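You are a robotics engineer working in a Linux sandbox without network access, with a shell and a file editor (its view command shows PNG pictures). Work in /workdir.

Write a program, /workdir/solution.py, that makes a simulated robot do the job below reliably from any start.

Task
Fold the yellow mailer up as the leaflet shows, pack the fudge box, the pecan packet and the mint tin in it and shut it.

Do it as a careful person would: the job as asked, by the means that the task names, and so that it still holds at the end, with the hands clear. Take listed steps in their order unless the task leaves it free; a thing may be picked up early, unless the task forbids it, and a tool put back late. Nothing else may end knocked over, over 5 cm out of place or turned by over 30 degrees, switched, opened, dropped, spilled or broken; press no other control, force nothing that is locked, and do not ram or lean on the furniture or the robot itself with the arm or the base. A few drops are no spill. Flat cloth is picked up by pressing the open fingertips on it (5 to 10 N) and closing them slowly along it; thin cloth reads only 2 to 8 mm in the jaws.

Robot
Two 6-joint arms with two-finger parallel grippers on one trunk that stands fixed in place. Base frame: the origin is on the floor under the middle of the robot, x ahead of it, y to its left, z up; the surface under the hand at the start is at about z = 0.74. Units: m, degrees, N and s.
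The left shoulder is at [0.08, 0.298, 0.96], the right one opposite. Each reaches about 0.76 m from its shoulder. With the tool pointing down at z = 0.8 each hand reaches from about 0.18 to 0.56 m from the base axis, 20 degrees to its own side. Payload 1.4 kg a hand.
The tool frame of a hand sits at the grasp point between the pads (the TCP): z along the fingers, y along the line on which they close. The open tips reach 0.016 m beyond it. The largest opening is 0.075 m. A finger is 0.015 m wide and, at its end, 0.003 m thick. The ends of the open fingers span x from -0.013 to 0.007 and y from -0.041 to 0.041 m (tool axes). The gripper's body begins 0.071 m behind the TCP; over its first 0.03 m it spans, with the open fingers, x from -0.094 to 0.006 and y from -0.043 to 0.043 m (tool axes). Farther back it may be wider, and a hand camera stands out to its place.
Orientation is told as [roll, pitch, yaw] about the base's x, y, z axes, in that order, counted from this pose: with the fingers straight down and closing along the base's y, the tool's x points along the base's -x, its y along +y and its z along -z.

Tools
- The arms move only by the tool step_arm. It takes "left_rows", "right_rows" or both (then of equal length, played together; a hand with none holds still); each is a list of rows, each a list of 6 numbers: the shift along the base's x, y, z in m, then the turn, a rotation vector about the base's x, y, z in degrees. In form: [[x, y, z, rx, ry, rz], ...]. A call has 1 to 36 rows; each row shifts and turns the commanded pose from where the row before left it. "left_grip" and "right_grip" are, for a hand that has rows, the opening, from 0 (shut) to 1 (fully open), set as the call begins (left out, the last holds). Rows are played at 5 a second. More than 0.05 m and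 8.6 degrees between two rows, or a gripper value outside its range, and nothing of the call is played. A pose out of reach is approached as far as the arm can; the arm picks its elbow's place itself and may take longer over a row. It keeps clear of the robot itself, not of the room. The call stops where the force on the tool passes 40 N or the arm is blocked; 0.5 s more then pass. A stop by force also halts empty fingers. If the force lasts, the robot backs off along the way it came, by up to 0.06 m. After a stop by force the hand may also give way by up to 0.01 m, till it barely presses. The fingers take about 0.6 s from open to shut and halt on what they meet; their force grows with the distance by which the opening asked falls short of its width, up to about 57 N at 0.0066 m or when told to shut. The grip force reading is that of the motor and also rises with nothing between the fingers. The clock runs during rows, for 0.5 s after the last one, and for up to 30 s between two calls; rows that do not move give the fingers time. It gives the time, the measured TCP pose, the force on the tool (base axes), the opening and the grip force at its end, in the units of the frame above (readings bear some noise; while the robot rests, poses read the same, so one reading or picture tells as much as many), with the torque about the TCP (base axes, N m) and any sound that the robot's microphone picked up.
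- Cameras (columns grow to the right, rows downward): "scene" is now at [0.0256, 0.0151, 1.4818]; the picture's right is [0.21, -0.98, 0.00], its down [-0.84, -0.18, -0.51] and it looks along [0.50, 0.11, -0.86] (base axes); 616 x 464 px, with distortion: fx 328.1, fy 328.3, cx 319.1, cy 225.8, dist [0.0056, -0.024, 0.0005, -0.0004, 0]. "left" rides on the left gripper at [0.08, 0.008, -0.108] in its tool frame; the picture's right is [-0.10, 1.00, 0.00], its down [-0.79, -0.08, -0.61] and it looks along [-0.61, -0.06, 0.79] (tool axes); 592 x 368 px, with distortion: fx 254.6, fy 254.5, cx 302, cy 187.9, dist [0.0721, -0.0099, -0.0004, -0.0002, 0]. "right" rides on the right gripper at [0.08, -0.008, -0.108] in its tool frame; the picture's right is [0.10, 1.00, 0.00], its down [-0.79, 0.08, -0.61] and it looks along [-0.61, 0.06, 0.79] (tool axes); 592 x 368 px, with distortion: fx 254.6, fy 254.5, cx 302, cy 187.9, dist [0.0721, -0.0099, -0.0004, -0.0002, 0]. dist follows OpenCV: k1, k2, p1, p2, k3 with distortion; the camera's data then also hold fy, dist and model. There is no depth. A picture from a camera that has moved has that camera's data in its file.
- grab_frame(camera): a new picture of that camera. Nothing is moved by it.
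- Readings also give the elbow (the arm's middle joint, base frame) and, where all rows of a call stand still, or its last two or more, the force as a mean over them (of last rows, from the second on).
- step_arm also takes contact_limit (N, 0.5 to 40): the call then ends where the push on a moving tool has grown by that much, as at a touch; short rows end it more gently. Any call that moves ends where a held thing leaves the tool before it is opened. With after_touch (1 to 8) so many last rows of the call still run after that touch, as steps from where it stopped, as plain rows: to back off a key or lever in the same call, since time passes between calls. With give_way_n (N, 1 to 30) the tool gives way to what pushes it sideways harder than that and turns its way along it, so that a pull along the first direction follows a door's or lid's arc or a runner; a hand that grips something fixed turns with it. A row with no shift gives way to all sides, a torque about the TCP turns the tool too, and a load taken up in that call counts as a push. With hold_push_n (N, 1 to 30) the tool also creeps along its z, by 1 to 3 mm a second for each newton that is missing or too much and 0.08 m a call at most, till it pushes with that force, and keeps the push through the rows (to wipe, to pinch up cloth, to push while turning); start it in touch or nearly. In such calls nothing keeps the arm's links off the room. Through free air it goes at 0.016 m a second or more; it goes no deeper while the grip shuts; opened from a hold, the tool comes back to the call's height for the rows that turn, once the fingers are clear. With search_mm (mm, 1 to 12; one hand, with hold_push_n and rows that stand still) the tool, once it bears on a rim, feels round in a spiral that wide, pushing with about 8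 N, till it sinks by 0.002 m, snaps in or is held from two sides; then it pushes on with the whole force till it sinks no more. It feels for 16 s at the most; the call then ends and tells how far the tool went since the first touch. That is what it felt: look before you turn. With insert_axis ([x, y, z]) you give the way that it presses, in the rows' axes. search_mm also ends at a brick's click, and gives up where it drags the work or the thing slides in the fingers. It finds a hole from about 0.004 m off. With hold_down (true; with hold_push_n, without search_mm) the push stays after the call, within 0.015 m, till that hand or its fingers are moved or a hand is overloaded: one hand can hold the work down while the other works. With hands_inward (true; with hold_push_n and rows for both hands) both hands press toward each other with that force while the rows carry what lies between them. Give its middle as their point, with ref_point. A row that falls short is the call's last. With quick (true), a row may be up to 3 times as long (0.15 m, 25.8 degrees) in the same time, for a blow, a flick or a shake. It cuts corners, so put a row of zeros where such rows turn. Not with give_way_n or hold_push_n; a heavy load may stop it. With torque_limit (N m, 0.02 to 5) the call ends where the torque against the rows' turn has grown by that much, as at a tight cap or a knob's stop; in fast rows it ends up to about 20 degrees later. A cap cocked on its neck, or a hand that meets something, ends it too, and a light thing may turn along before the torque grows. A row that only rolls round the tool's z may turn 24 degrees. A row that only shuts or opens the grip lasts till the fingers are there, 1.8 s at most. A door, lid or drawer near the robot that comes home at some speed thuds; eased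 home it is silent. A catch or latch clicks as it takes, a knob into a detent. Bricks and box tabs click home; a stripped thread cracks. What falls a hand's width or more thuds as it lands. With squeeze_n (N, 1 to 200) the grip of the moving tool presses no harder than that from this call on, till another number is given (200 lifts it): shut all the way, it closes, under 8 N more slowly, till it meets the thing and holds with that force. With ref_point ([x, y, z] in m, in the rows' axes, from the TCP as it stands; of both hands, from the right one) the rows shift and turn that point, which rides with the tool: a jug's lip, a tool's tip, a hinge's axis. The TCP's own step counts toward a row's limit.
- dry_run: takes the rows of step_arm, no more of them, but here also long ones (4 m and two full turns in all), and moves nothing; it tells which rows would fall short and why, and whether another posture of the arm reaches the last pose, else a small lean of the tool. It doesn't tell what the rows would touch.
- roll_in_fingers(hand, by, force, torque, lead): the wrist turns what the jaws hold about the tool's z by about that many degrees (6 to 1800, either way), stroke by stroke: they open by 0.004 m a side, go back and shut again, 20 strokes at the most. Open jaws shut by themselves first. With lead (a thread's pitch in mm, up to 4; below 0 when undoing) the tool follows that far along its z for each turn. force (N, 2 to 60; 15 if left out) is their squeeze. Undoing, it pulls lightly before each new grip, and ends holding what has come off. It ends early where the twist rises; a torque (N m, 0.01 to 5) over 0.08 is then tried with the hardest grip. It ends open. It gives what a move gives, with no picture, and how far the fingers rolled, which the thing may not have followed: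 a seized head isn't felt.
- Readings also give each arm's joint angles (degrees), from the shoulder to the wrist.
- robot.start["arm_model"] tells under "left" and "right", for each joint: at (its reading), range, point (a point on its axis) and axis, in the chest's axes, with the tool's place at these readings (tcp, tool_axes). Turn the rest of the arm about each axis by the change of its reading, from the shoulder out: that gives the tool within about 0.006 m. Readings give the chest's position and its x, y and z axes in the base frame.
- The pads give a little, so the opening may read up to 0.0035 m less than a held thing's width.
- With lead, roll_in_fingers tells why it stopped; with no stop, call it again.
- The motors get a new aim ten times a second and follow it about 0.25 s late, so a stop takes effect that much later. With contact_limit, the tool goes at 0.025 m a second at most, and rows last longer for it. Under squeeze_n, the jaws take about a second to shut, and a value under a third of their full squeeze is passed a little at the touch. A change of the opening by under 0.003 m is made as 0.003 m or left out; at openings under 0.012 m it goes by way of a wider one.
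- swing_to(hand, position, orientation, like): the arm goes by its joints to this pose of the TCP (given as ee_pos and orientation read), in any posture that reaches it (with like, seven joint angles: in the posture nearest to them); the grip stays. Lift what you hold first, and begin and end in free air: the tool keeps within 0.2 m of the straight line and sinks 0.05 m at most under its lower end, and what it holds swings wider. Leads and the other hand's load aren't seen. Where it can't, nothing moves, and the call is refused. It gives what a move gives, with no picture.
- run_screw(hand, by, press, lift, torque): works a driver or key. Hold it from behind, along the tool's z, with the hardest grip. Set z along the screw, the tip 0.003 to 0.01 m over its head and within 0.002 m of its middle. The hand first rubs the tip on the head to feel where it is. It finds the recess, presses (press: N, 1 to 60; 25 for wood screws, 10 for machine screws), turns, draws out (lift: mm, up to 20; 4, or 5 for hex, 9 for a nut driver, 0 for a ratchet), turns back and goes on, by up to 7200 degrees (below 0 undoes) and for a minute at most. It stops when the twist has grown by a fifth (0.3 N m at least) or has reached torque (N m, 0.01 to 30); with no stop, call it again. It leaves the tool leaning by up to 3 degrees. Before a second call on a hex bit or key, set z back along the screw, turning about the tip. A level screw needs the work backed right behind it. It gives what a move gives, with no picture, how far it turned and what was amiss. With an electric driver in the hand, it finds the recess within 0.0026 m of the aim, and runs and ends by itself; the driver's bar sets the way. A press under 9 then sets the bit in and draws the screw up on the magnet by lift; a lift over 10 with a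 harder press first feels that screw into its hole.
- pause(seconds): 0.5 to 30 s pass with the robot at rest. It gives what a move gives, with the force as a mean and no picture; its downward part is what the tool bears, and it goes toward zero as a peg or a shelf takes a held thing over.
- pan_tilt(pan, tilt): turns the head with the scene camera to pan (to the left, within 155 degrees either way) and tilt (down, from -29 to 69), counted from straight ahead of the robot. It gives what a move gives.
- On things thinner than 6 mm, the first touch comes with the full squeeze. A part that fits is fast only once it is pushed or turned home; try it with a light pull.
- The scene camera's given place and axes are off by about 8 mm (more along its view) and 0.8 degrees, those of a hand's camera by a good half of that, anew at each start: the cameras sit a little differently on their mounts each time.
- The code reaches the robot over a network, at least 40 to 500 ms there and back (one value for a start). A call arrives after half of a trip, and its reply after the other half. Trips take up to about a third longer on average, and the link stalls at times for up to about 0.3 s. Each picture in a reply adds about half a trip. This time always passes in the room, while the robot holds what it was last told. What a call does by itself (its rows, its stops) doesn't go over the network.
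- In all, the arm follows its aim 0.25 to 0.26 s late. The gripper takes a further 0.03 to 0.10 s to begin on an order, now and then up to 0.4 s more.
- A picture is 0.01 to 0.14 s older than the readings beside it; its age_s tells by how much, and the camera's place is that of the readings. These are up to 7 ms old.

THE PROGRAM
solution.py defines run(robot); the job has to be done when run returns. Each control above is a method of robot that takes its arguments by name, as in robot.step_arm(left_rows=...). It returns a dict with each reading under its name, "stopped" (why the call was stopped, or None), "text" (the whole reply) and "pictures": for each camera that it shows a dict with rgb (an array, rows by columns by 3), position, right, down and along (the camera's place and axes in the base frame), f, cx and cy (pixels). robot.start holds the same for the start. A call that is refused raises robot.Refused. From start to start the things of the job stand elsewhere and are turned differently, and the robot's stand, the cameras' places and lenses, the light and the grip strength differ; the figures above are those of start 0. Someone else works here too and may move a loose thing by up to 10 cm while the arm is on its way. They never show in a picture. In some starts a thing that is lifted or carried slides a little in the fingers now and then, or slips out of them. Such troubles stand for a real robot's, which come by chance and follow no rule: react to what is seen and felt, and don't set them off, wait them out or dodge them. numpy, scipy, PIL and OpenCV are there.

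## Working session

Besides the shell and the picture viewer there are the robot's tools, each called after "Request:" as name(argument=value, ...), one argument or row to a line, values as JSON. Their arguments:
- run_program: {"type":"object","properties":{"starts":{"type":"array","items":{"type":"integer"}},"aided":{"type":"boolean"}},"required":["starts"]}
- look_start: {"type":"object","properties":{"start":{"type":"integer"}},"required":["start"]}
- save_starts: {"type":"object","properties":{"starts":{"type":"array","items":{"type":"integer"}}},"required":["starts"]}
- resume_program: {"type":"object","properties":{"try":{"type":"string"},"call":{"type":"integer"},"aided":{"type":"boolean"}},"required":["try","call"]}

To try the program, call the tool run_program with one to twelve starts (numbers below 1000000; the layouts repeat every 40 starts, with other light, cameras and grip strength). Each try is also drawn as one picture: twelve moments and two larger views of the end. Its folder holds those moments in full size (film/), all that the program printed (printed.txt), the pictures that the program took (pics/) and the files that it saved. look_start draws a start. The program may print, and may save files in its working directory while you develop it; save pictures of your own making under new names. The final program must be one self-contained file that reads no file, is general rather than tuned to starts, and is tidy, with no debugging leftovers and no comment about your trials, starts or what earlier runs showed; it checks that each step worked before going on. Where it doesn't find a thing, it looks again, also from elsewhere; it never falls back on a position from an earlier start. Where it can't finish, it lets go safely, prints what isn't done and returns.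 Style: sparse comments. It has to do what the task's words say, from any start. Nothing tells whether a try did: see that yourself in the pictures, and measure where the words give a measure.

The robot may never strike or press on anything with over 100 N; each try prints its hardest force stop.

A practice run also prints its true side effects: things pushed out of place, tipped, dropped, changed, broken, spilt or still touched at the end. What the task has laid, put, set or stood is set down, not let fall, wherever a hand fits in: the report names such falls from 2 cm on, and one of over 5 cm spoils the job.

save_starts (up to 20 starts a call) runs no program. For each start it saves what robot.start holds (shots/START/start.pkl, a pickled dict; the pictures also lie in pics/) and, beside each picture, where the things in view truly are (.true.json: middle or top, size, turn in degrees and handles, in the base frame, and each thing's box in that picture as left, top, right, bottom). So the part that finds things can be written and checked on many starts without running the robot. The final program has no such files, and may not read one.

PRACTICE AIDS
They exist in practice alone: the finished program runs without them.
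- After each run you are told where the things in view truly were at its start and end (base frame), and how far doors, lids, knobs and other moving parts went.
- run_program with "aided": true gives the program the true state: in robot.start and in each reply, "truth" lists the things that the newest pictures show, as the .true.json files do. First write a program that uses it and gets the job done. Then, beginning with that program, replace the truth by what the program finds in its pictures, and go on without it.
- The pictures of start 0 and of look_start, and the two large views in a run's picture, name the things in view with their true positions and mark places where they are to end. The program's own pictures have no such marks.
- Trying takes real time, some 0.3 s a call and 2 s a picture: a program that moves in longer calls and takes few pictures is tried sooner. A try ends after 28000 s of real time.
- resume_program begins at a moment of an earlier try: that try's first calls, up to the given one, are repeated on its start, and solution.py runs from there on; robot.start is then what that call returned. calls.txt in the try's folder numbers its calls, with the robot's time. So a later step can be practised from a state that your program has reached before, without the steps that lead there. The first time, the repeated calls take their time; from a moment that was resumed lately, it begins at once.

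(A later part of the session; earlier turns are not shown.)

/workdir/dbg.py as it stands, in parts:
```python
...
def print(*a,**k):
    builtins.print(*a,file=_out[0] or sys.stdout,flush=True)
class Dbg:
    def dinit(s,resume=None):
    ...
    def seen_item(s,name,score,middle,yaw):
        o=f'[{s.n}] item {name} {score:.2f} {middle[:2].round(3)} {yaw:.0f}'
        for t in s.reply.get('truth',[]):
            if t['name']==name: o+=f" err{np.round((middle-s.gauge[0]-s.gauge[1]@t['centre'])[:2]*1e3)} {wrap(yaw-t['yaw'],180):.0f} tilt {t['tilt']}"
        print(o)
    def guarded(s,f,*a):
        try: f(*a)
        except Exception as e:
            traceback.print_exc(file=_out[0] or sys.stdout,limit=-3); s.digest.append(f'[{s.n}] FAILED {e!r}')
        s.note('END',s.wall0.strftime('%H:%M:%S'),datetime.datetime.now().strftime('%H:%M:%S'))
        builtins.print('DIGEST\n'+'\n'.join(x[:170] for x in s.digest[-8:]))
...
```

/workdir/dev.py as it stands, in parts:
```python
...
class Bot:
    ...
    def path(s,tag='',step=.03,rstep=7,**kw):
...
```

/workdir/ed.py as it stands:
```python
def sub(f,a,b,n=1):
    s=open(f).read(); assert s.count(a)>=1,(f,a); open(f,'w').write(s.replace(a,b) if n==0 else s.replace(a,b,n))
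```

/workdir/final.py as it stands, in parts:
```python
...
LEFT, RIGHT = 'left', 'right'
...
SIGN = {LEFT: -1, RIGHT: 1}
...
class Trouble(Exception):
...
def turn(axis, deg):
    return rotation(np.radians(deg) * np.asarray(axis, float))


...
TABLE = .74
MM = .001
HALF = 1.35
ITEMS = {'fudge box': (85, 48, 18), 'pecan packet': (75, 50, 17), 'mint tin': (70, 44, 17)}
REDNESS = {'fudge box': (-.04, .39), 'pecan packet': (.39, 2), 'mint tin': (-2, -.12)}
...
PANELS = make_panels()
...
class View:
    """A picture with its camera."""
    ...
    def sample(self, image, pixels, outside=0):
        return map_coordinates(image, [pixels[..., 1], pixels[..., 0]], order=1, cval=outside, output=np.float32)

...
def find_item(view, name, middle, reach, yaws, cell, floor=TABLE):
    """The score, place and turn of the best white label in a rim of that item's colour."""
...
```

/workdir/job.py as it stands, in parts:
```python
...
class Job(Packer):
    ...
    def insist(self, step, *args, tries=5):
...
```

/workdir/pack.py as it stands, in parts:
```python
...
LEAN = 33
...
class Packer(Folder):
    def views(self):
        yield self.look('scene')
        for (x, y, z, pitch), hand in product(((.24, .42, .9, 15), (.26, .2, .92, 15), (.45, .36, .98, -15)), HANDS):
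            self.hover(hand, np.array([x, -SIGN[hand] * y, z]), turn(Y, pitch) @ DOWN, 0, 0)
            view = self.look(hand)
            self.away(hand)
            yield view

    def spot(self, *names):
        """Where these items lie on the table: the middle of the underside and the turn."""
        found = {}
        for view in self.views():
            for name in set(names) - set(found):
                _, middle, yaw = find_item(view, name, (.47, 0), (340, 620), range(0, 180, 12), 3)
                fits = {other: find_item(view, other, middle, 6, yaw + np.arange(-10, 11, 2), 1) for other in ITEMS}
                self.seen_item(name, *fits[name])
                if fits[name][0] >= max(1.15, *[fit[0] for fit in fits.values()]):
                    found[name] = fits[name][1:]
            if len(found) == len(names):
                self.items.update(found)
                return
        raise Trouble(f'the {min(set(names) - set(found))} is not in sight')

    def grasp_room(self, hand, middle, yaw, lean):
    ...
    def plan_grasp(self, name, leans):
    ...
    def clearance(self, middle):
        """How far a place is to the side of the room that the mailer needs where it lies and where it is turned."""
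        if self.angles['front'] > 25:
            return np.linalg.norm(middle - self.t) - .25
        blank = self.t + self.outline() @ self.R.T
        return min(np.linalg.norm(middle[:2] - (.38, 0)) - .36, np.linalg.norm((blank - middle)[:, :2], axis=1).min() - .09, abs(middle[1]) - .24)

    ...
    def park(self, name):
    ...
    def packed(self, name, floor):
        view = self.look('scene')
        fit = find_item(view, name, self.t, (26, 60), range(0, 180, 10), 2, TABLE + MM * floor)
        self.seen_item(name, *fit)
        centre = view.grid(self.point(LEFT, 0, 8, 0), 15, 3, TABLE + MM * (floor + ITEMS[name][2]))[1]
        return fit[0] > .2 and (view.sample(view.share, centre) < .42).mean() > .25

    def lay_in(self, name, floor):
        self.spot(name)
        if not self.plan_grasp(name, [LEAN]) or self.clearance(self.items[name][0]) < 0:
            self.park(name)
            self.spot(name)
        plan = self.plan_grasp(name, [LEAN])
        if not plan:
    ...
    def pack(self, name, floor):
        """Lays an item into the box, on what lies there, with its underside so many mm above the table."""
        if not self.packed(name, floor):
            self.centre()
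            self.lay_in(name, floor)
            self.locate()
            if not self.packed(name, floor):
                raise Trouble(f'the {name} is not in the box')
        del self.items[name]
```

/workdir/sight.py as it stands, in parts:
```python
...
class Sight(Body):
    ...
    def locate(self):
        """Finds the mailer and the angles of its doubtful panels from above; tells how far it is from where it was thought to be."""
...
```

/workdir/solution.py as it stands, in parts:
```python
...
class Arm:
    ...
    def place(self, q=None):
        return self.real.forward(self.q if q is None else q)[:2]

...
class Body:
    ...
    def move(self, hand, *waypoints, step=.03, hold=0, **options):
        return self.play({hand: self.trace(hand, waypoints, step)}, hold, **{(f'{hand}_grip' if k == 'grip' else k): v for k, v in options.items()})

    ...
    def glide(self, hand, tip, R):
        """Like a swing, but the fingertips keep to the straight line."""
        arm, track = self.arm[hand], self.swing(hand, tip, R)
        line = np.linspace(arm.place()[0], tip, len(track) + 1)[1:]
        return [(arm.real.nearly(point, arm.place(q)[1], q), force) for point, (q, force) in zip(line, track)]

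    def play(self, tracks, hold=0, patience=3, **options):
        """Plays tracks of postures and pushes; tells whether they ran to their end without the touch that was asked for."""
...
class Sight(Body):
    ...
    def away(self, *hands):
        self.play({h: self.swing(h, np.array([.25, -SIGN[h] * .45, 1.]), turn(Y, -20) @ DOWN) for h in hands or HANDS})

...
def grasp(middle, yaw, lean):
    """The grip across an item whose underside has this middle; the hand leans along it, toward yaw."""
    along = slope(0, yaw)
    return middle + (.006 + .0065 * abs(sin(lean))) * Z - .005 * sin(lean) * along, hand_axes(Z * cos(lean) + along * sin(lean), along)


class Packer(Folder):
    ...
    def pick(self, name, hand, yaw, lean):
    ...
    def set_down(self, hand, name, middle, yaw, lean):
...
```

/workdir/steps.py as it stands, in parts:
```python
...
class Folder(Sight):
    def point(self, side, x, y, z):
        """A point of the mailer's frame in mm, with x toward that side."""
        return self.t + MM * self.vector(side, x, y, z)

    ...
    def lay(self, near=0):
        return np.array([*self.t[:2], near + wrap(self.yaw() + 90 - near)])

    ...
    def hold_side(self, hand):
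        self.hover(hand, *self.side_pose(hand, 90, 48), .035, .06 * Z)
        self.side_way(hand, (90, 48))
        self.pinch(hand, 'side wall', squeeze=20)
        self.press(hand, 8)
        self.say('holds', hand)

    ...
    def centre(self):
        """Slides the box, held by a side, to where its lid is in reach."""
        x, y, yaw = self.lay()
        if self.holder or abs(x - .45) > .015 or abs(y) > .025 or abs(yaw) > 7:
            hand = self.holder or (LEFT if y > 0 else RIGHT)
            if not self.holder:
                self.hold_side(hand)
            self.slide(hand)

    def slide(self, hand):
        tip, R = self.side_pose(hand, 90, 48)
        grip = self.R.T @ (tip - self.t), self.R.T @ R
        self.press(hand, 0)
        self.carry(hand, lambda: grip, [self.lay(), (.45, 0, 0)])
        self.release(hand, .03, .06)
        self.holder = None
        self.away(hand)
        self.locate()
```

```bash
cd /workdir; cat dbg.py; cat > tmp/sc.py <<'E'
import sys, json; sys.path.insert(0,'/workdir')
from job import *
from PIL import Image
def load(p):
    d=json.load(open(p+'.json')); d['rgb']=np.array(Image.open(p+'.png').convert('RGB')); return View(d)
P='runs/119_start1017/pics/'
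for n in ('405','426','427','447','448','450'):
    v=load(P+n+'_scene')
    out=[]
    for name,fl in zip(ITEMS,(3,21,38)):
        s,m,y=find_item(v,name,(.45,0),(26,60),range(0,180,10),2,TABLE+MM*fl)
        s2,m2,y2=find_item(v,name,(.47,0),(340,620),range(0,180,12),3)
        out.append(f'{name[:5]} in {s:.2f} {np.round(m[:2],3)} {y} | table {s2:.2f} {np.round(m2[:2],3)}')
    print(n,*out,sep='\n   ')
print(ITEMS,REDNESS,HALF); print(PANELS)
E
python3 tmp/sc.py
```

```text
import sys,pickle,glob,os,time,traceback,datetime
from core import *
from dev import tsum,SH
np.set_printoptions(precision=4,suppress=True,linewidth=200)
def readlog(d):
    f=open((glob.glob(f'/workdir/runs/{d}/log.pkl') or sorted(glob.glob(f'/workdir/runs/{d}*/log.pkl')))[0],'rb'); o=[]
    while True:
        try: o.append(pickle.load(f))
        except Exception: return o
_out=[None]
import builtins
def print(*a,**k):
    builtins.print(*a,file=_out[0] or sys.stdout,flush=True)
class Dbg:
    def dinit(s,resume=None):
        s.n=0; s.log=open('log.pkl','wb'); s.fake=type(s.robot).__name__=='Fake'; s.digest=[]; s.wall0=datetime.datetime.now()
        if not s.fake: _out[0]=open('dbg.txt','w')
        if isinstance(resume,list):
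            def gap(r):
                e=[e for e in readlog(r[0]) if e['n']<=r[1]][-1]['d']
                return np.abs(np.array(e['start']['chest position'])-s.robot.start['chest position']).sum()*1e3+sum(np.abs(np.array(e['reply'][h+'_ee_pos'])-s.robot.start[h+'_ee_pos']).sum()*1e3 for h in HANDS)+abs(e['reply']['time']-s.robot.start['time'])/20
            resume=min(resume,key=gap); print('resumed',resume)
        if resume:
            L=readlog(resume[0]); last=[e for e in L if e['n']<=resume[1] and e['name']!='state' or e['n']==resume[1] and len(resume)>2 and e['args']==resume[2]][-1]
            last=[e for e in L if e['n']<=resume[1]][-1] if len(resume)==2 else last
            pickle.dump(last,s.log)
            s.__dict__.update(last['d']); s.n=resume[1]; s.digest=[]
            b=glob.glob(f'/workdir/runs/{resume[0]}*/backdrop.pkl')
            if b: s.backdrop=pickle.load(open(b[0],'rb')); pickle.dump(s.backdrop,open('backdrop.pkl','wb'))
            if s.fake:
                for h in HANDS: s.robot.c[h]=list(s.arm[h].command); s.robot.q[h]=s.arm[h].q
    def dump(s,name='state',a=None):
        d={k:v for k,v in s.__dict__.items() if k not in('robot','log','n','fake','backdrop','digest','wall0','left_to_do') and not callable(v)}; d['reply']={k:v for k,v in s.reply.items() if k not in('pictures','arm_model')}
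        pickle.dump(dict(n=s.n,name=name,args=a,d=d),s.log); s.log.flush()
    def call(s,name,**a):
        r=super().call(name,**a); s.n+=1
        s.dump(name,a)
        if name=='grab_frame' and not s.fake:
            p=r['pictures'][a['camera']]; pickle.dump(p,open(f"p{s.n:03d}_{a['camera']}.pkl",'wb'))
        ex=' '.join(l for l in r['text'].split('\n') if not l.startswith(('time','left_','right_','chest','head','left joints','right joints')))
        ex=re.sub(r'stops so far: \d+(, the hardest at \d+ N)?','',ex)
        if ex.strip() and name!='grab_frame': print(f'  <{s.n}>',ex[:200])
        return r
    def say(s,tag,*hs):
        o=f'[{s.n}] {tag} '
        for h in hs:
            t=s.tip(h); e=s.arm[h].place()[0]-t; F=np.array(s.reply[h+'_force'])
            if hasattr(s,'R'): t,e,F=s.R.T@(t-s.t),s.R.T@e,s.R.T@F
            o+=f'{h[0]}{np.round(t*1e3).astype(int)} e{np.round(e*1e3).astype(int)} F{np.round(F).astype(int)} w{s.reply[h+"_grip_width"]*1e3:.1f}/{s.reply[h+"_gripper_force"]:.0f} '.replace('  ',' ').replace('  ',' ').replace('[ ','[')
        print(o,'|',tsum(s.reply)); s.dump()
    def truthpose(s):
        for t in s.reply.get('truth',[]):
            if t['name']=='yellow mailer': return np.array([*t['centre'][:2],.74]),turn(Z,t['yaw'])
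    def surveyed(s):
        s.gauge=(np.zeros(3),np.eye(3))
        if s.truthpose(): t,R=s.truthpose(); G=s.R@R.T; s.gauge=(s.t-G@t,G); s.note('SURVEY gauge',(s.t-t)*1e3,np.degrees(rotvec(G))[2:],'foot',s.foot[:,:2].ravel())
        pickle.dump(s.backdrop,open('backdrop.pkl','wb'))
    def note(s,*a):
        o=f"[{s.n}] {s.reply.get('time',0):.0f}s "+' '.join(str(np.round(np.array(x,float),2) if isinstance(x,(tuple,np.ndarray)) else x) for x in a); print(o); s.dump('state',str(a[0]))
        if a[0] in('TROUBLE','END'): s.digest.append(o+' | '+tsum(s.reply))
    def seen(s,shape,share):
        o=f'[{s.n}] see q{share:.2f} '
        if s.truthpose() and hasattr(s,'gauge'):
            t,R=s.truthpose(); t,R=s.gauge[0]+s.gauge[1]@t,s.gauge[1]@R
            e=R.T@(shape.t-t)*1e3; a=wrap(shape.yaw-np.degrees(np.arctan2(R[1,0],R[0,0]))); o+=f'err({e[0]:.1f},{e[1]:.1f},{a:.1f}) '
            if np.linalg.norm(e)+2*abs(a)>9: s.digest.append(o)
        o+=f'moved {np.linalg.norm(shape.t-s.t)*1e3:.0f}/{wrap(shape.yaw-s.yaw()):.0f} '+' '.join(f'{SHORT[n]}~{shape.angles[n]:.0f}' for n,d in s.doubts.items() if d>5)
        print(o,'|',tsum(s.reply))
    def seen_item(s,name,score,middle,yaw):
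        o=f'[{s.n}] item {name} {score:.2f} {middle[:2].round(3)} {yaw:.0f}'
        for t in s.reply.get('truth',[]):
            if t['name']==name: o+=f" err{np.round((middle-s.gauge[0]-s.gauge[1]@t['centre'])[:2]*1e3)} {wrap(yaw-t['yaw'],180):.0f} tilt {t['tilt']}"
        print(o)
    def guarded(s,f,*a):
        try: f(*a)
        except Exception as e:
            traceback.print_exc(file=_out[0] or sys.stdout,limit=-3); s.digest.append(f'[{s.n}] FAILED {e!r}')
        s.note('END',s.wall0.strftime('%H:%M:%S'),datetime.datetime.now().strftime('%H:%M:%S'))
        builtins.print('DIGEST\n'+'\n'.join(x[:170] for x in s.digest[-8:]))
NAMES={'front wall':'front','back wall':'back','lid':'lid','tuck flap':'flap'}
for h in HANDS: NAMES.update({f'{h} front ear':f'{h} front ear',f'{h} back ear':f'{h} back ear',f'{h} outer wall':f'{h} wall',f'{h} wall top':f'{h} rim',f'{h} inner wall':f'{h} liner',f'{h} lid wing':f'{h} wing'})
SHORT={v:SH[k] for k,v in NAMES.items()}
def where(s): return '>'.join(f.name for f in traceback.extract_tb(sys.exc_info()[2])[2:])
Dbg.where=where
def rest_of_work(s,first):
    real=s.insist; on=[False]
    def insist(step,*a,**k):
        on[0]|=(step.__name__,*a)[:len(first.split())]==tuple(first.split())
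        if on[0]: return real(step,*a,**k)
    s.insist=insist; s.surveyed=lambda:None; call=s.call; s.call=lambda n,**k: call(n,**k) if n!='pan_tilt' else None
    s.work(); del s.insist,s.surveyed,s.call
Dbg.rest_of_work=rest_of_work
405
   fudge in 0.66 [0.458 0.024] 100 | table 0.72 [ 0.395 -0.054]
   pecan in 0.65 [0.44  0.006] 0 | table 1.76 [0.473 0.462]
   mint  in -0.00 [ 0.424 -0.06 ] 0 | table 1.90 [ 0.341 -0.366]
426
   fudge in 0.71 [0.458 0.024] 100 | table 0.78 [0.419 0.135]
   pecan in 0.76 [0.442 0.006] 0 | table 1.18 [0.419 0.129]
   mint  in -0.00 [ 0.424 -0.06 ] 0 | table 1.88 [ 0.341 -0.366]
427
   fudge in 0.70 [0.458 0.024] 100 | table 0.80 [0.419 0.135]
   pecan in 0.71 [0.442 0.006] 0 | table 1.20 [0.419 0.129]
   mint  in -0.00 [ 0.424 -0.06 ] 0 | table 1.93 [ 0.341 -0.366]
447
   fudge in 0.80 [0.454 0.006] 20 | table 0.94 [0.455 0.006]
   pecan in -0.00 [ 0.424 -0.06 ] 0 | table 1.22 [0.419 0.129]
   mint  in -0.00 [ 0.424 -0.06 ] 0 | table 1.37 [0.455 0.009]
448
   fudge in 0.74 [0.454 0.006] 20 | table 0.92 [0.455 0.006]
   pecan in 0.08 [ 0.444 -0.046] 0 | table 1.20 [0.419 0.129]
   mint  in -0.00 [ 0.424 -0.06 ] 0 | table 1.40 [0.455 0.006]
450
   fudge in 0.73 [0.454 0.006] 20 | table 0.92 [0.455 0.006]
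   pecan in 0.03 [ 0.444 -0.044] 0 | table 1.19 [0.419 0.129]
   mint  in -0.00 [ 0.424 -0.06 ] 0 | table 1.35 [0.455 0.009]
{'fudge box': (85, 48, 18), 'pecan packet': (75, 50, 17), 'mint tin': (70, 44, 17)} {'fudge box': (-0.04, 0.39), 'pecan packet': (0.39, 2), 'mint tin': (-2, -0.12)} 1.35
{'base': (None, array([0., 0., 0.]), array([1., 0., 0.]), array([[ 93.4, -54. ,   0. ],
       [ 93.4,  54. ,   0. ],
       [-93.4,  54. ,   0. ],
       [-93.4, -54. ,   0. ]])), 'front': ('base', array([  0., -54.,   0.]), array([-1., -0., -0.]), array([[   4. , -108.6,    0. ],
       [   9. , -112.5,    0. ],
       [  11. , -119. ,    0. ],
       [  90. , -119. ,    0. ],
       [  90. ,  -54. ,    0. ],
       [ -90. ,  -54. ,    0. ],
       [ -90. , -119. ,    0. ],
       [ -11. , -119. ,    0. ],
       [  -9. , -112.5,    0. ],
       [  -4. , -108.6,    0. ]])), 'back': ('base', array([ 0., 54.,  0.]), array([1., 0., 0.]), array([[ 90.,  54.,   0.],
       [ 90., 119.,   0.],
       [-90., 119.,   0.],
       [-90.,  54.,   0.]])), 'lid': ('back', array([  0., 119.,   0.]), array([1., 0., 0.]), array([[ 82. , 119. ,   0. ],
       [ 82. , 223.7,   0. ],
       [-82. , 223.7,   0. ],
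       [-82. , 119. ,   0. ]])), 'flap': ('lid', array([  0. , 223.7,   0. ]), array([1., 0., 0.]), array([[ 77. , 223.7,   0. ],
       [ 77. , 264. ,   0. ],
       [ 74.6, 273. ,   0. ],
       [ 68. , 279.4,   0. ],
       [ 59. , 281.8,   0. ],
       [-59. , 281.8,   0. ],
       [-68. , 279.4,   0. ],
       [-74.6, 273. ,   0. ],
       [-77. , 264. ,   0. ],
       [-77. , 223.7,   0. ]])), 'left front ear': ('front', array([-90.,   0.,   0.]), array([0., 1., 0.]), array([[ -90. ,  -57. ,    0. ],
       [-136. ,  -57. ,    0. ],
       [-138.3,  -60. ,    0. ],
       [-138.3, -104. ,    0. ],
       [-116. , -117. ,    0. ],
       [ -90. , -117.5,    0. ]])), 'left back ear': ('back', array([-90.,   0.,   0.]), array([0., 1., 0.]), array([[ -90. ,  117.5,    0. ],
       [-116. ,  117. ,    0. ],
       [-138.3,  104. ,    0. ],
       [-138.3,   60. ,    0. ],
       [-136. ,   57. ,    0. ],
       [ -90. ,   57. ,    0. ]])), 'left wing': ('lid', array([-82.,   0.,   0.]), array([0., 1., 0.]), array([[ -82. ,  216.5,    0. ],
       [-137.7,  199. ,    0. ],
       [-137.7,  168. ,    0. ],
       [-125. ,  150. ,    0. ],
       [-110. ,  134. ,    0. ],
       [ -95. ,  124. ,    0. ],
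       [ -82. ,  121. ,    0. ]])), 'left wall': ('base', array([-93.4,   0. ,   0. ]), array([0., 1., 0.]), array([[ -93.4,   55.4,    0. ],
       [-158.3,   55.4,    0. ],
       [-158.3,  -55.4,    0. ],
       [ -93.4,  -55.4,    0. ]])), 'left rim': ('left wall', array([-158.3,    0. ,    0. ]), array([0., 1., 0.]), array([[-158.3,   50.8,    0. ],
       [-165.1,   50.8,    0. ],
       [-165.1,  -50.8,    0. ],
       [-158.3,  -50.8,    0. ]])), 'left liner': ('left rim', array([-165.1,    0. ,    0. ]), array([0., 1., 0.]), array([[-165.1,   50.8,    0. ],
       [-228. ,   49.5,    0. ],
       [-228. ,  -49.5,    0. ],
       [-165.1,  -50.8,    0. ]])), 'right front ear': ('front', array([90.,  0.,  0.]), array([-0., -1., -0.]), array([[  90. , -117.5,    0. ],
       [ 116. , -117. ,    0. ],
       [ 138.3, -104. ,    0. ],
       [ 138.3,  -60. ,    0. ],
       [ 136. ,  -57. ,    0. ],
       [  90. ,  -57. ,    0. ]])), 'right back ear': ('back', array([90.,  0.,  0.]), array([-0., -1., -0.]), array([[ 90. ,  57. ,   0. ],
       [136. ,  57. ,   0. ],
       [138.3,  60. ,   0. ],
       [138.3, 104. ,   0. ],
       [116. , 117. ,   0. ],
       [ 90. , 117.5,   0. ]])), 'right wing': ('lid', array([82.,  0.,  0.]), array([-0., -1., -0.]), array([[ 82. , 121. ,   0. ],
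       [ 95. , 124. ,   0. ],
       [110. , 134. ,   0. ],
       [125. , 150. ,   0. ],
       [137.7, 168. ,   0. ],
       [137.7, 199. ,   0. ],
       [ 82. , 216.5,   0. ]])), 'right wall': ('base', array([93.4,  0. ,  0. ]), array([-0., -1., -0.]), array([[ 93.4, -55.4,   0. ],
       [158.3, -55.4,   0. ],
       [158.3,  55.4,   0. ],
       [ 93.4,  55.4,   0. ]])), 'right rim': ('right wall', array([158.3,   0. ,   0. ]), array([-0., -1., -0.]), array([[158.3, -50.8,   0. ],
       [165.1, -50.8,   0. ],
       [165.1,  50.8,   0. ],
       [158.3,  50.8,   0. ]])), 'right liner': ('right rim', array([165.1,   0. ,   0. ]), array([-0., -1., -0.]), array([[165.1, -50.8,   0. ],
       [228. , -49.5,   0. ],
       [228. ,  49.5,   0. ],
       [165.1,  50.8,   0. ]]))}
```

```bash
cd /workdir; for f in runs/1[01]*_start*/dbg.txt runs/09*_start*/dbg.txt; do grep -H -A7 "TROUBLE pack" $f | grep -E "TROUBLE|item" | cut -c1-170; done | head -80; grep -n "def hold_side" -A22 steps.py | cut -d- -f2-; grep -n "def carry" -A32 steps.py | cut -d- -f2-;  grep -n "def side_pose" -A12 steps.py | cut -d- -f2-
```

```text
runs/104_start10/dbg.txt:[434] 820s TROUBLE pack stopped in row 1 (right hand): the held thing left the tool; the commanded pose is now the measured one lay_in>move>play
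runs/104_start10/dbg.txt-[440] item mint tin -0.00 [ 0.423 -0.063] 0 err[  8. 184.] -4 tilt 0
runs/104_start10/dbg.txt-[441] item mint tin 2.01 [ 0.414 -0.246] 4 err[0. 1.] 0 tilt 0
runs/104_start10/dbg.txt-[445] item mint tin 2.38 [ 0.414 -0.248] 184 err[ 0. -1.] 0 tilt 0
runs/104_start10/dbg.txt:[458] 852s TROUBLE pack the mint tin is not where it was lay_in>pick
runs/104_start10/dbg.txt-[464] item mint tin -0.00 [ 0.423 -0.063] 0 err[ 37. 316.] -35 tilt 0
runs/104_start10/dbg.txt-[465] item mint tin 1.77 [ 0.387 -0.376] 34 err[1. 3.] -1 tilt 0
runs/104_start10/dbg.txt-[469] item mint tin 1.97 [ 0.388 -0.374] 214 err[2. 5.] -1 tilt 0
runs/104_start17/dbg.txt:[395] 783s TROUBLE pack the pecan packet is not where it was lay_in>pick
runs/104_start17/dbg.txt-[401] item pecan packet -0.00 [ 0.421 -0.062] 0 err[ -13. -440.] 33 tilt 0
runs/104_start17/dbg.txt-[402] item pecan packet 1.84 [0.43  0.375] 146 err[-3. -3.] -1 tilt 0
runs/104_start17/dbg.txt-[406] item pecan packet 2.11 [0.435 0.377] 146 err[ 2. -1.] -1 tilt 0
runs/105_start10/dbg.txt:[478] 884s TROUBLE pack stopped in row 2 (right hand): the held thing left the tool; the commanded pose is now the measured one lay_in>move>play
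runs/105_start10/dbg.txt-[485] item mint tin -0.00 [ 0.425 -0.06 ] 0 err[ 10. 182.] -3 tilt 0
runs/105_start10/dbg.txt-[486] item mint tin 2.03 [ 0.415 -0.241] 2 err[1. 1.] -1 tilt 0
runs/105_start10/dbg.txt-[490] item mint tin 2.45 [ 0.415 -0.244] 182 err[ 1. -2.] -1 tilt 0
runs/105_start2/dbg.txt:[410] 724s TROUBLE pack the pecan packet is not in the box 
runs/105_start2/dbg.txt-[413] item pecan packet -0.00 [ 0.424 -0.062] 0 err[-16. -63.] -1 tilt 0
runs/105_start2/dbg.txt-[414] item pecan packet -0.00 [ 0.125 -0.606] -10 err[-316. -607.] -11 tilt 0
runs/105_start2/dbg.txt-[417] item pecan packet -0.00 [ 0.125 -0.606] -10 err[-316. -607.] -11 tilt 0
runs/105_start2/dbg.txt-[420] item pecan packet -0.00 [ 0.125 -0.606] -10 err[-316. -607.] -11 tilt 0
runs/105_start2/dbg.txt-[423] item pecan packet 0.73 [0.441 0.013] -6 err[ 0. 12.] -7 tilt 0
runs/105_start2/dbg.txt:[426] 750s TROUBLE pack the pecan packet is not in sight lay_in>spot
runs/105_start2/dbg.txt-[429] item pecan packet -0.00 [ 0.425 -0.062] 0 err[-16. -63.] -1 tilt 0
runs/105_start2/dbg.txt-[430] item pecan packet -0.00 [ 0.125 -0.606] -10 err[-316. -607.] -11 tilt 0
runs/105_start2/dbg.txt-[433] item pecan packet -0.00 [ 0.125 -0.606] -10 err[-316. -607.] -11 tilt 0
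runs/105_start2/dbg.txt-[436] item pecan packet -0.00 [ 0.125 -0.606] -10 err[-316. -607.] -11 tilt 0
runs/105_start2/dbg.txt-[439] item pecan packet 0.65 [0.44  0.015] -6 err[-1. 14.] -7 tilt 0
runs/105_start2/dbg.txt:[442] 776s TROUBLE pack the pecan packet is not in sight lay_in>spot
runs/105_start2/dbg.txt-[445] item pecan packet -0.00 [ 0.424 -0.062] 0 err[-16. -63.] -1 tilt 0
runs/105_start2/dbg.txt-[446] item pecan packet -0.00 [ 0.125 -0.606] -10 err[-316. -607.] -11 tilt 0
runs/105_start2/dbg.txt-[449] item pecan packet -0.00 [ 0.125 -0.606] -10 err[-316. -607.] -11 tilt 0
runs/105_start2/dbg.txt-[452] item pecan packet -0.00 [ 0.125 -0.606] -10 err[-316. -607.] -11 tilt 0
runs/105_start2/dbg.txt-[455] item pecan packet 0.71 [0.441 0.013] -6 err[ 0. 12.] -7 tilt 0
runs/105_start2/dbg.txt:[458] 802s TROUBLE pack the pecan packet is not in sight lay_in>spot
runs/105_start2/dbg.txt-[461] item pecan packet -0.00 [ 0.424 -0.062] 0 err[-16. -63.] -1 tilt 0
runs/105_start2/dbg.txt-[462] item pecan packet -0.00 [ 0.125 -0.606] -10 err[-316. -607.] -11 tilt 0
runs/105_start2/dbg.txt-[465] item pecan packet -0.00 [ 0.125 -0.606] -10 err[-316. -607.] -11 tilt 0
runs/105_start2/dbg.txt-[468] item pecan packet -0.00 [ 0.125 -0.606] -10 err[-316. -607.] -11 tilt 0
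runs/105_start2/dbg.txt-[471] item pecan packet 0.78 [0.44  0.013] -4 err[-1. 12.] -5 tilt 0
runs/105_start2/dbg.txt:[474] 829s TROUBLE pack the pecan packet is not in sight lay_in>spot
runs/105_start6/dbg.txt:[428] 885s TROUBLE pack the mint tin is not in the box 
runs/105_start6/dbg.txt-[431] item mint tin -0.00 [ 0.423 -0.063] 0 err[-14. -57.] -3 tilt 0
runs/105_start6/dbg.txt-[432] item mint tin 0.00 [ 0.124 -0.606] -10 err[-313. -600.] -13 tilt 0
runs/105_start6/dbg.txt-[435] item mint tin -0.00 [ 0.124 -0.606] -10 err[-313. -600.] -13 tilt 0
runs/105_start6/dbg.txt-[438] item mint tin -0.00 [ 0.124 -0.606] -10 err[-313. -600.] -13 tilt 0
runs/105_start6/dbg.txt-[441] item mint tin 0.33 [ 0.454 -0.018] 18 err[ 17. -12.] 15 tilt 0
runs/105_start6/dbg.txt:[444] 918s TROUBLE pack the mint tin is not in sight lay_in>spot
runs/105_start6/dbg.txt-[447] item mint tin -0.00 [ 0.423 -0.063] 0 err[-14. -57.] -3 tilt 0
runs/105_start6/dbg.txt-[448] item mint tin 0.00 [ 0.124 -0.606] -10 err[-313. -600.] -13 tilt 0
runs/105_start6/dbg.txt-[451] item mint tin -0.00 [ 0.124 -0.606] -10 err[-313. -600.] -13 tilt 0
runs/105_start6/dbg.txt-[454] item mint tin -0.00 [ 0.124 -0.606] -10 err[-313. -600.] -13 tilt 0
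runs/105_start6/dbg.txt-[457] item mint tin 0.36 [ 0.455 -0.03 ] 86 err[ 18. -24.] 83 tilt 0
runs/105_start6/dbg.txt:[460] 950s TROUBLE pack the mint tin is not in sight lay_in>spot
runs/105_start6/dbg.txt-[463] item mint tin -0.00 [ 0.423 -0.063] 0 err[-14. -57.] -3 tilt 0
runs/105_start6/dbg.txt-[464] item mint tin 0.00 [ 0.124 -0.606] -10 err[-313. -600.] -13 tilt 0
runs/105_start6/dbg.txt-[467] item mint tin -0.00 [ 0.124 -0.606] -10 err[-313. -600.] -13 tilt 0
runs/105_start6/dbg.txt-[470] item mint tin -0.00 [ 0.124 -0.606] -10 err[-313. -600.] -13 tilt 0
runs/105_start6/dbg.txt-[473] item mint tin 0.31 [ 0.456 -0.031] 80 err[ 19. -25.] 77 tilt 0
runs/105_start6/dbg.txt:[476] 983s TROUBLE pack the mint tin is not in sight lay_in>spot
runs/105_start6/dbg.txt-[479] item mint tin -0.00 [ 0.423 -0.063] 0 err[-14. -57.] -3 tilt 0
runs/105_start6/dbg.txt-[480] item mint tin -0.00 [ 0.124 -0.606] -10 err[-313. -600.] -13 tilt 0
runs/105_start6/dbg.txt-[483] item mint tin -0.00 [ 0.124 -0.606] -10 err[-313. -600.] -13 tilt 0
runs/105_start6/dbg.txt-[486] item mint tin -0.00 [ 0.124 -0.606] -10 err[-313. -600.] -13 tilt 0
runs/105_start6/dbg.txt-[489] item mint tin 0.29 [ 0.46  -0.033] 78 err[ 23. -27.] 75 tilt 0
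runs/105_start6/dbg.txt:[492] 1015s TROUBLE pack the mint tin is not in sight lay_in>spot
runs/106_start11/dbg.txt:[422] 794s TROUBLE pack stopped in row 1 (right hand): the held thing left the tool; the commanded pose is now the measured one lay_in>park>set_d
runs/106_start11/dbg.txt-[429] item mint tin -0.00 [ 0.421 -0.064] 0 err[130. 355.] -42 tilt 0
runs/106_start11/dbg.txt-[430] item mint tin 1.99 [ 0.291 -0.419] 44 err[ 0. -1.] 2 tilt 0
runs/106_start11/dbg.txt-[434] item mint tin 2.03 [ 0.294 -0.42 ] 220 err[ 3. -2.] -2 tilt 0
runs/106_start25/dbg.txt:[414] 769s TROUBLE pack stopped in row 21 (left hand): the held thing left the tool; the commanded pose is now the measured one lay_in>park>play
runs/106_start25/dbg.txt-[421] item fudge box 0.33 [ 0.439 -0.031] 170 err[-109. -344.] 5 tilt 0
runs/106_start25/dbg.txt-[422] item fudge box 1.92 [0.545 0.31 ] 166 err[-4. -3.] 1 tilt 0
runs/106_start25/dbg.txt-[426] item fudge box 2.13 [0.548 0.317] 166 err[-1.  4.] 1 tilt 0
runs/106_start4/dbg.txt:[386] 860s TROUBLE pack stopped in row 11 (left hand): the held thing left the tool; the commanded pose is now the measured one lay_in>play
runs/106_start4/dbg.txt-[393] item fudge box 0.39 [0.469 0.018] 90 err[  39. -250.] -77 tilt 0
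runs/106_start4/dbg.txt-[394] item fudge box 2.43 [0.428 0.269] 168 err[-2.  1.] 1 tilt 0
runs/106_start4/dbg.txt-[398] item fudge box 2.14 [0.427 0.273] 168 err[-3.  5.] 1 tilt 0
runs/106_start6/dbg.txt:[423] 882s TROUBLE pack the pecan packet is not in the fingers lay_in>pick>check_load
runs/106_start6/dbg.txt-[430] item pecan packet -0.00 [ 0.422 -0.063] 0 err[ -70. -347.] 18 tilt 0
564:    def hold_side(self, hand):
        self.hover(hand, *self.side_pose(hand, 90, 48), .035, .06 * Z)
        self.side_way(hand, (90, 48))
        self.pinch(hand, 'side wall', squeeze=20)
        self.press(hand, 8)
        self.say('holds', hand)

    def try_side(self, hand):
        self.locate()
        if self.angles[hand + ' wall'] < 25:
            self.crease_side(hand)
        if self.angles[hand + ' rim'] < 25:
            self.crease_rim(hand)
        if self.angles[hand + ' wall'] > 75:
            self.side_way(hand, (90, 110), step=.03)
            self.settle(hand)
            self.seat(hand)
        elif self.roll(hand):
            self.lock(hand)
            self.leave_side(hand)
            self.seat(hand)
        else:
            self.leave_side(hand)
214:    def carry(self, hand, grip, stages, push=0):
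        """Leads the pinched mailer through stages: x, y, yaw and the angles that the grip takes."""
        steps = [.02, .02, 6, 6, 6][:len(stages[0])]
        self.move(hand, *[(*within(laid(*s[:3]), grip(*s[3:])), -push * Z) for s in between(stages, steps)], hold=1)
        self.t, self.R = laid(*stages[-1][:3])
        self.check_hold(hand, 'mailer')

    def outline(self):
        frames = fold(self.angles)
        return MM * np.concatenate([frames[name][1] + panel[3] @ frames[name][0].T for name, panel in PANELS.items()])

    def inland(self, x):
        return max(x, self.edge + .09)

    def lane(self, x, y, yaw, outline):
        """The place nearest to x at which the mailer, so turned, is clear of the robot, the table's edge and the leaflet."""
        ahead, aside, _ = laid(0, 0, yaw)[1] @ outline.T
        leaflet = np.interp(y + aside, self.foot[:, 1], self.foot[:, 0])
        return np.array([min(max(self.inland(x), .12 - ahead.min()), (leaflet - ahead).min() - .015), y, yaw])

    def plan_carry(self, hand, grip, goal, swing):
        """How much of the way to the goal would be left and its cost, and the stages that this hand can lead it through."""
        here, outline, arm, plans = self.lay(), self.outline(), self.arm[hand], []
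        try:
            first = arm.posture(*self.placed(grip))
        except OutOfReach:
            return (np.inf, 0), [here]
        for x, y in ((.38, 0), (.34, 0), (.36, .05), (.36, -.05)):
            yaws = np.linspace(here[2], here[2] + swing, int(abs(swing) / 15) + 2)
            stages = [here, *[self.lane(x, y, yaw, outline) for yaw in yaws], (*goal[:2], yaws[-1])]
            q, least, done = first, 20, [here]
            for stage in between(stages, (.04, .04, 15)):
                q, error = arm.real.solve(*within(laid(*stage), grip), q)
440:    def side_pose(self, hand, x, z, elevation=90, lean=28):
        """A pose whose jaws close across the hand's own side of the mailer."""
        back = cos(lean) * slope(elevation, 0) - sin(lean) * Y
        return self.point(hand, x, np.interp(z, [20, 50], [-12, -22]), z), hand_axes(self.vector(hand, *back), self.vector(hand, 0, -1, 0))

    def side_way(self, hand, *stages, **options):
        self.move(hand, *[self.side_pose(hand, *stage) for stage in stages], **{'step': .012, **options})

    def stand(self, hand):
        """Stands a half raised side up between the open jaws and pinches it together with the front ear."""
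        self.side_way(hand, (200, 127, 50), grip=.6, step=.03, hold=1)
        self.settle(hand)
        self.side_way(hand, (152, 69, 50), (140, 68, 56), (116, 68, 68, 30), (94, 63, 85, 38), (92, 51, 90, 38), step=.012)
```

```bash
cd /workdir; python3 - <<'E'
from ed import sub
sub('pack.py','''    def spot(self, *names):
        """Where these items lie on the table: the middle of the underside and the turn."""
        found = {}
        for view in self.views():
            for name in set(names) - set(found):
                _, middle, yaw = find_item(view, name, (.47, 0), (340, 620), range(0, 180, 12), 3)
                fits = {other: find_item(view, other, middle, 6, yaw + np.arange(-10, 11, 2), 1) for other in ITEMS}
                self.seen_item(name, *fits[name])
                if fits[name][0] >= max(1.15, *[fit[0] for fit in fits.values()]):
                    found[name] = fits[name][1:]
            if len(found) == len(names):
                self.items.update(found)
                return
        raise Trouble(f'the {min(set(names) - set(found))} is not in sight')
''','''    def loose(self, view, name):
        """The middle of the item's underside and its turn, if the view shows it on the table outside the box."""
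        _, middle, yaw = find_item(view, name, (.47, 0), (340, 620), range(0, 180, 12), 3)
        fits = {other: find_item(view, other, middle, 6, yaw + np.arange(-10, 11, 2), 1) for other in ITEMS}
        self.seen_item(name, *fits[name])
        outside = (abs((middle - self.t) @ self.R)[:2] > (.1, .06)).any()
        if outside and fits[name][0] >= max(1.15, *[fit[0] for fit in fits.values()]):
            return fits[name][1:]

    def spot(self, *names):
        found = dict.fromkeys(names)
        for view in self.views():
            found = {name: place or self.loose(view, name) for name, place in found.items()}
            if all(found.values()):
                self.items.update(found)
                return
        raise Trouble(f'the {next(name for name in names if not found[name])} is not in sight')
''')
sub('pack.py','''            return np.linalg.norm(middle - self.t) - .25
''','''            return min(np.linalg.norm(middle[:2] - box) for box in (self.t[:2], STATION)) - .25
''')
sub('pack.py','''        return fit[0] > .2 and (view.sample(view.share, centre) < .42).mean() > .25

    def lay_in(self, name, floor):
        self.spot(name)
        if not self.plan_grasp(name, [LEAN]) or self.clearance(self.items[name][0]) < 0:
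            self.park(name)
            self.spot(name)
        plan''','''        if fit[0] < .2 or (view.sample(view.share, centre) < .42).mean() < .25:
            return False
        return floor < 10 or not any(self.loose(other, name) for other in ([view] if fit[0] > 1.1 else self.views()))

    def make_ready(self, name):
        """Sees to it that the item lies where it can be taken with the lean that the box needs."""
        self.spot(name)
        off = self.items[name][0] - self.t
        if np.linalg.norm(off) < .19:
            hand = RIGHT if off[1] > 0 else LEFT
            self.hold_side(hand)
            self.slide(hand, -SIGN[hand] * .12)
        if not self.plan_grasp(name, [LEAN]) or self.clearance(self.items[name][0]) < 0:
            self.park(name)
            self.locate()
            self.spot(name)

    def lay_in(self, name, floor):
        plan''')
sub('pack.py','''            self.centre()
            self.lay_in(name, floor)''','''            self.make_ready(name)
            self.centre()
            self.lay_in(name, floor)''')
sub('steps.py','''abs(x - .45) > .015''','''abs(x - STATION[0]) > .015''')
sub('steps.py','''    def slide(self, hand):''','''    def slide(self, hand, y=0):''')
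sub('steps.py','''[self.lay(), (.45, 0, 0)])''','''[self.lay(), (STATION[0], y, 0)])''')
E
head -20 steps.py; grep -n "\.45\b" steps.py sight.py job.py pack.py; grep -n "def locate" -A32 sight.py; grep -n "STEP pack" runs/118_start*/dbg.txt | head -40
```

```text
from sight import *

END = {'back': 1, 'front': -1}
FACING = {'back': 0, 'front': 180}
SIDE_WAY = (160, 66, 50), (134, 80, 60), (108, 87, 72), (90, 92, 85)
WALL_WAY = (35, 0, 55), (32, 15, 52), (28, 30, 48), (22, 45, 36), (16, 60, 22), (11, 75, 10), (7, 90, 0), (2, 115, -3), (-3, 147, -10)


def laid(x, y, yaw):
    """The mailer's frame for a place on the table; at yaw 0 its lid points away from the robot."""
    return np.array([x, y, TABLE]), turn(Z, yaw - 90)


def within(frame, pose):
    return frame[0] + frame[1] @ pose[0], frame[1] @ pose[1]


def between(stages, steps):
    stages = np.array(stages, float)
    for a, b in zip(stages, stages[1:]):
sight.py:76:        self.play({h: self.swing(h, np.array([.25, -SIGN[h] * .45, 1.]), turn(Y, -20) @ DOWN) for h in hands or HANDS})
pack.py:15:        for (x, y, z, pitch), hand in product(((.24, .42, .9, 15), (.26, .2, .92, 15), (.45, .36, .98, -15)), HANDS):
166:    def locate(self):
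167-        """Finds the mailer and the angles of its doubtful panels from above; tells how far it is from where it was thought to be."""
168-        shape, share = self.glance()
169-        if share < .6:
170-            raise Trouble('the mailer does not look as it should')
171-        moved = apart(shape, self.t, self.yaw())
172-        self.t, self.R = shape.t, turn(Z, shape.yaw)
173-        self.angles.update({name: shape.angles[name] for name, doubt in self.doubts.items() if doubt > 5})
174-        self.doubts = {name: min(doubt, 10) for name, doubt in self.doubts.items()}
175-        return moved
runs/118_start40/dbg.txt:189:[388] 710s STEP pack fudge box 2.7
runs/118_start40/dbg.txt:211:[426] 768s STEP pack pecan packet 20.7
runs/118_start40/dbg.txt:225:[448] 800s STEP pack mint tin 37.7
runs/118_start41/dbg.txt:184:[375] 731s STEP pack fudge box 2.7
runs/118_start41/dbg.txt:198:[397] 769s STEP pack pecan packet 20.7
runs/118_start41/dbg.txt:212:[419] 803s STEP pack mint tin 37.7
runs/118_start42/dbg.txt:183:[369] 659s STEP pack fudge box 2.7
runs/118_start42/dbg.txt:205:[407] 717s STEP pack pecan packet 20.7
runs/118_start42/dbg.txt:219:[429] 748s STEP pack mint tin 37.7
runs/118_start43/dbg.txt:196:[403] 766s STEP pack fudge box 2.7
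runs/118_start43/dbg.txt:210:[425] 799s STEP pack pecan packet 20.7
runs/118_start43/dbg.txt:224:[447] 833s STEP pack mint tin 37.7
runs/118_start47/dbg.txt:177:[356] 669s STEP pack fudge box 2.7
runs/118_start47/dbg.txt:191:[378] 703s STEP pack pecan packet 20.7
runs/118_start47/dbg.txt:205:[400] 735s STEP pack mint tin 37.7
runs/118_start49/dbg.txt:155:[317] 709s STEP pack fudge box 2.7
runs/118_start49/dbg.txt:169:[339] 749s STEP pack pecan packet 20.7
runs/118_start49/dbg.txt:183:[361] 792s STEP pack mint tin 37.7
runs/118_start69/dbg.txt:207:[413] 774s STEP pack fudge box 2.7
runs/118_start69/dbg.txt:221:[435] 806s STEP pack pecan packet 20.7
runs/118_start69/dbg.txt:235:[457] 839s STEP pack mint tin 37.7
runs/118_start73/dbg.txt:206:[416] 861s STEP pack fudge box 2.7
runs/118_start73/dbg.txt:220:[438] 898s STEP pack pecan packet 20.7
runs/118_start73/dbg.txt:234:[460] 935s STEP pack mint tin 37.7
runs/118_start76/dbg.txt:177:[359] 639s STEP pack fudge box 2.7
runs/118_start76/dbg.txt:191:[381] 670s STEP pack pecan packet 20.7
runs/118_start76/dbg.txt:205:[403] 702s STEP pack mint tin 37.7
runs/118_start76/dbg.txt:218:[423] 729s STEP pack mint tin 37.7
runs/118_start76/dbg.txt:230:[441] 755s STEP pack mint tin 37.7
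runs/118_start77/dbg.txt:184:[373] 769s STEP pack fudge box 2.7
runs/118_start77/dbg.txt:197:[394] 804s STEP pack fudge box 2.7
runs/118_start77/dbg.txt:219:[432] 870s STEP pack pecan packet 20.7
runs/118_start77/dbg.txt:236:[466] 929s STEP pack mint tin 37.7
runs/118_start78/dbg.txt:183:[370] 702s STEP pack fudge box 2.7
runs/118_start78/dbg.txt:197:[392] 737s STEP pack pecan packet 20.7
runs/118_start78/dbg.txt:211:[414] 770s STEP pack mint tin 37.7
```

```bash
cd /workdir; python3 - <<'E'
from ed import sub
sub('steps.py',"""SIDE_WAY = ""","""STATION = .45, 0
SIDE_WAY = """)
E
cat > tmp/beside_wrap.py <<'E'
import sys; sys.path.insert(0,'/workdir')
from dbg import *
from job import *
class B(Dbg,Job):
    def go(self):
        name=[n for n in ITEMS if n in self.items][0]
        floor=dict(zip(ITEMS,(2.7,20.7,37.7)))[name]
        self.make_ready(name)
        plan=self.plan_grasp(name,[LEAN]); hand=plan[0]
        self.pick(name,*plan); self.locate()
        x,y,a={'fudge box':(150,-10,0),'pecan packet':(150,-25,0),'mint tin':(150,10,0)}[name]
        self.play({hand: self.glide(hand, *grasp(self.point(hand,240,-20,32),self.yaw()-90,LEAN))})
        self.move(hand,grasp(self.point(hand,x+5,y,20),self.yaw()-90,LEAN))
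        self.move(hand,grasp(self.point(hand,x-18,y,10),self.yaw()-90,LEAN),step=.01)
        self.set_down(hand,name,self.point(hand,x-18,y,0),self.yaw()-90,LEAN)
        tip,R=self.arm[hand].place()
        self.move(hand,(tip-.05*R[:,2],),(self.point(hand,200,-100,130),))
        self.away(hand); self.locate()
        self.insist(self.pack,name,floor)
def run(robot):
    b=B(robot); b.dinit([('118_start41',397),('118_start42',429),('118_start47',356)]); b.guarded(b.go)
E
cp tmp/beside_wrap.py solution.py; SEEDS='[None]' timeout 300 python3 -c "
import job"
```

```text
(no output)
```

Request:
resume_program(
  try="118_start41",
  call=397,
  aided=true,
)

```text
start 41: the program ran to its end; ended at 906 s after 83 calls; force stops 0; side effects: none; picture: runs/120_start41/film.png
truly, at the start (base frame, m): yellow mailer middle [0.518, -0.126, 0.741], turned 66.0 degrees; fudge box middle [0.485, 0.358, 0.749], turned -81.0 degrees; yellow mailer inside top [0.514, -0.124, 0.743], turned 66.0 degrees; pecan packet middle [0.347, 0.251, 0.748], turned -152.0 degrees; mint tin middle [0.363, -0.247, 0.748], turned -28.0 degrees; yellow mailer left lid wing middle [0.319, -0.154, 0.741], turned to 0.0 degrees (shut 90.0, open 0.0); yellow mailer left back ear middle [0.395, -0.196, 0.741], turned to 0.0 degrees (shut 90.0, open 0.0); yellow mailer lid middle [0.361, -0.057, 0.741], turned to -0.0 degrees (shut 90.0, open 0.0); yellow mailer tuck flap middle [0.287, -0.025, 0.741], turned to -0.0 degrees (shut 90.0, open 0.0); yellow mailer back wall middle [0.439, -0.091, 0.741], turned to -0.0 degrees (shut 90.0, open 0.0); yellow mailer right lid wing middle [0.403, 0.04, 0.741], turned to 0.0 degrees (shut 90.0, open 0.0); yellow mailer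 left outer wall middle [0.468, -0.241, 0.741], turned to -0.0 degrees (shut 90.0, open 0.0); yellow mailer left wall top middle [0.453, -0.274, 0.741], turned to 0.0 degrees (shut 90.0, open 0.0); yellow mailer left inner wall middle [0.439, -0.306, 0.741], turned to 0.0 degrees (shut 90.0, open 0.0); yellow mailer right back ear middle [0.486, 0.013, 0.741], turned to 0.0 degrees (shut 90.0, open 0.0); yellow mailer left front ear middle [0.551, -0.264, 0.741], turned to -0.0 degrees (shut 90.0, open 0.0)
truly, at the end (base frame, m): yellow mailer middle [0.462, 0.007, 0.741], turned -90.0 degrees; yellow mailer inside top [0.466, 0.007, 0.743], turned -90.0 degrees; pecan packet middle [0.47, 0.001, 0.769], turned 178.0 degrees; mint tin middle [0.369, -0.439, 0.748], turned 20.0 degrees
truly, parts that move: yellow mailer left lid wing turns from 90 (shut) to 0 (open) degrees: 0 at the start, -17 to 2.5 on the way, -4.2 at the end; yellow mailer left back ear turns from 90 (shut) to 0 (open) degrees: 0 at the start, -4.9 to 145.8 on the way, 89.5 at the end; yellow mailer lid turns from 90 (shut) to 0 (open) degrees: -0 at the start, -1.5 to 0.4 on the way, -1.5 at the end; yellow mailer tuck flap turns from 90 (shut) to 0 (open) degrees: -0 at the start, -0 to -0 on the way, -0 at the end; yellow mailer back wall turns from 90 (shut) to 0 (open) degrees: -0 at the start, -0.1 to 139.5 on the way, 89.4 at the end; yellow mailer right lid wing turns from 90 (shut) to 0 (open) degrees: 0 at the start, 0 to 0.6 on the way, 0.4 at the end; yellow mailer left outer wall turns from 90 (shut) to 0 (open) degrees: -0 at the start, -0.4 to 90.5 on the way, 89.6 at the end; yellow mailer left wall top turns from 90 (shut) to 0 (open) degrees: 0 at the start, -4.8 to 99.4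 on the way, 91.2 at the end
DIGEST
[480] 906s END 09:35:53 09:37:58 | M[0.462, 0.007, 0.741] y-90 t0
```

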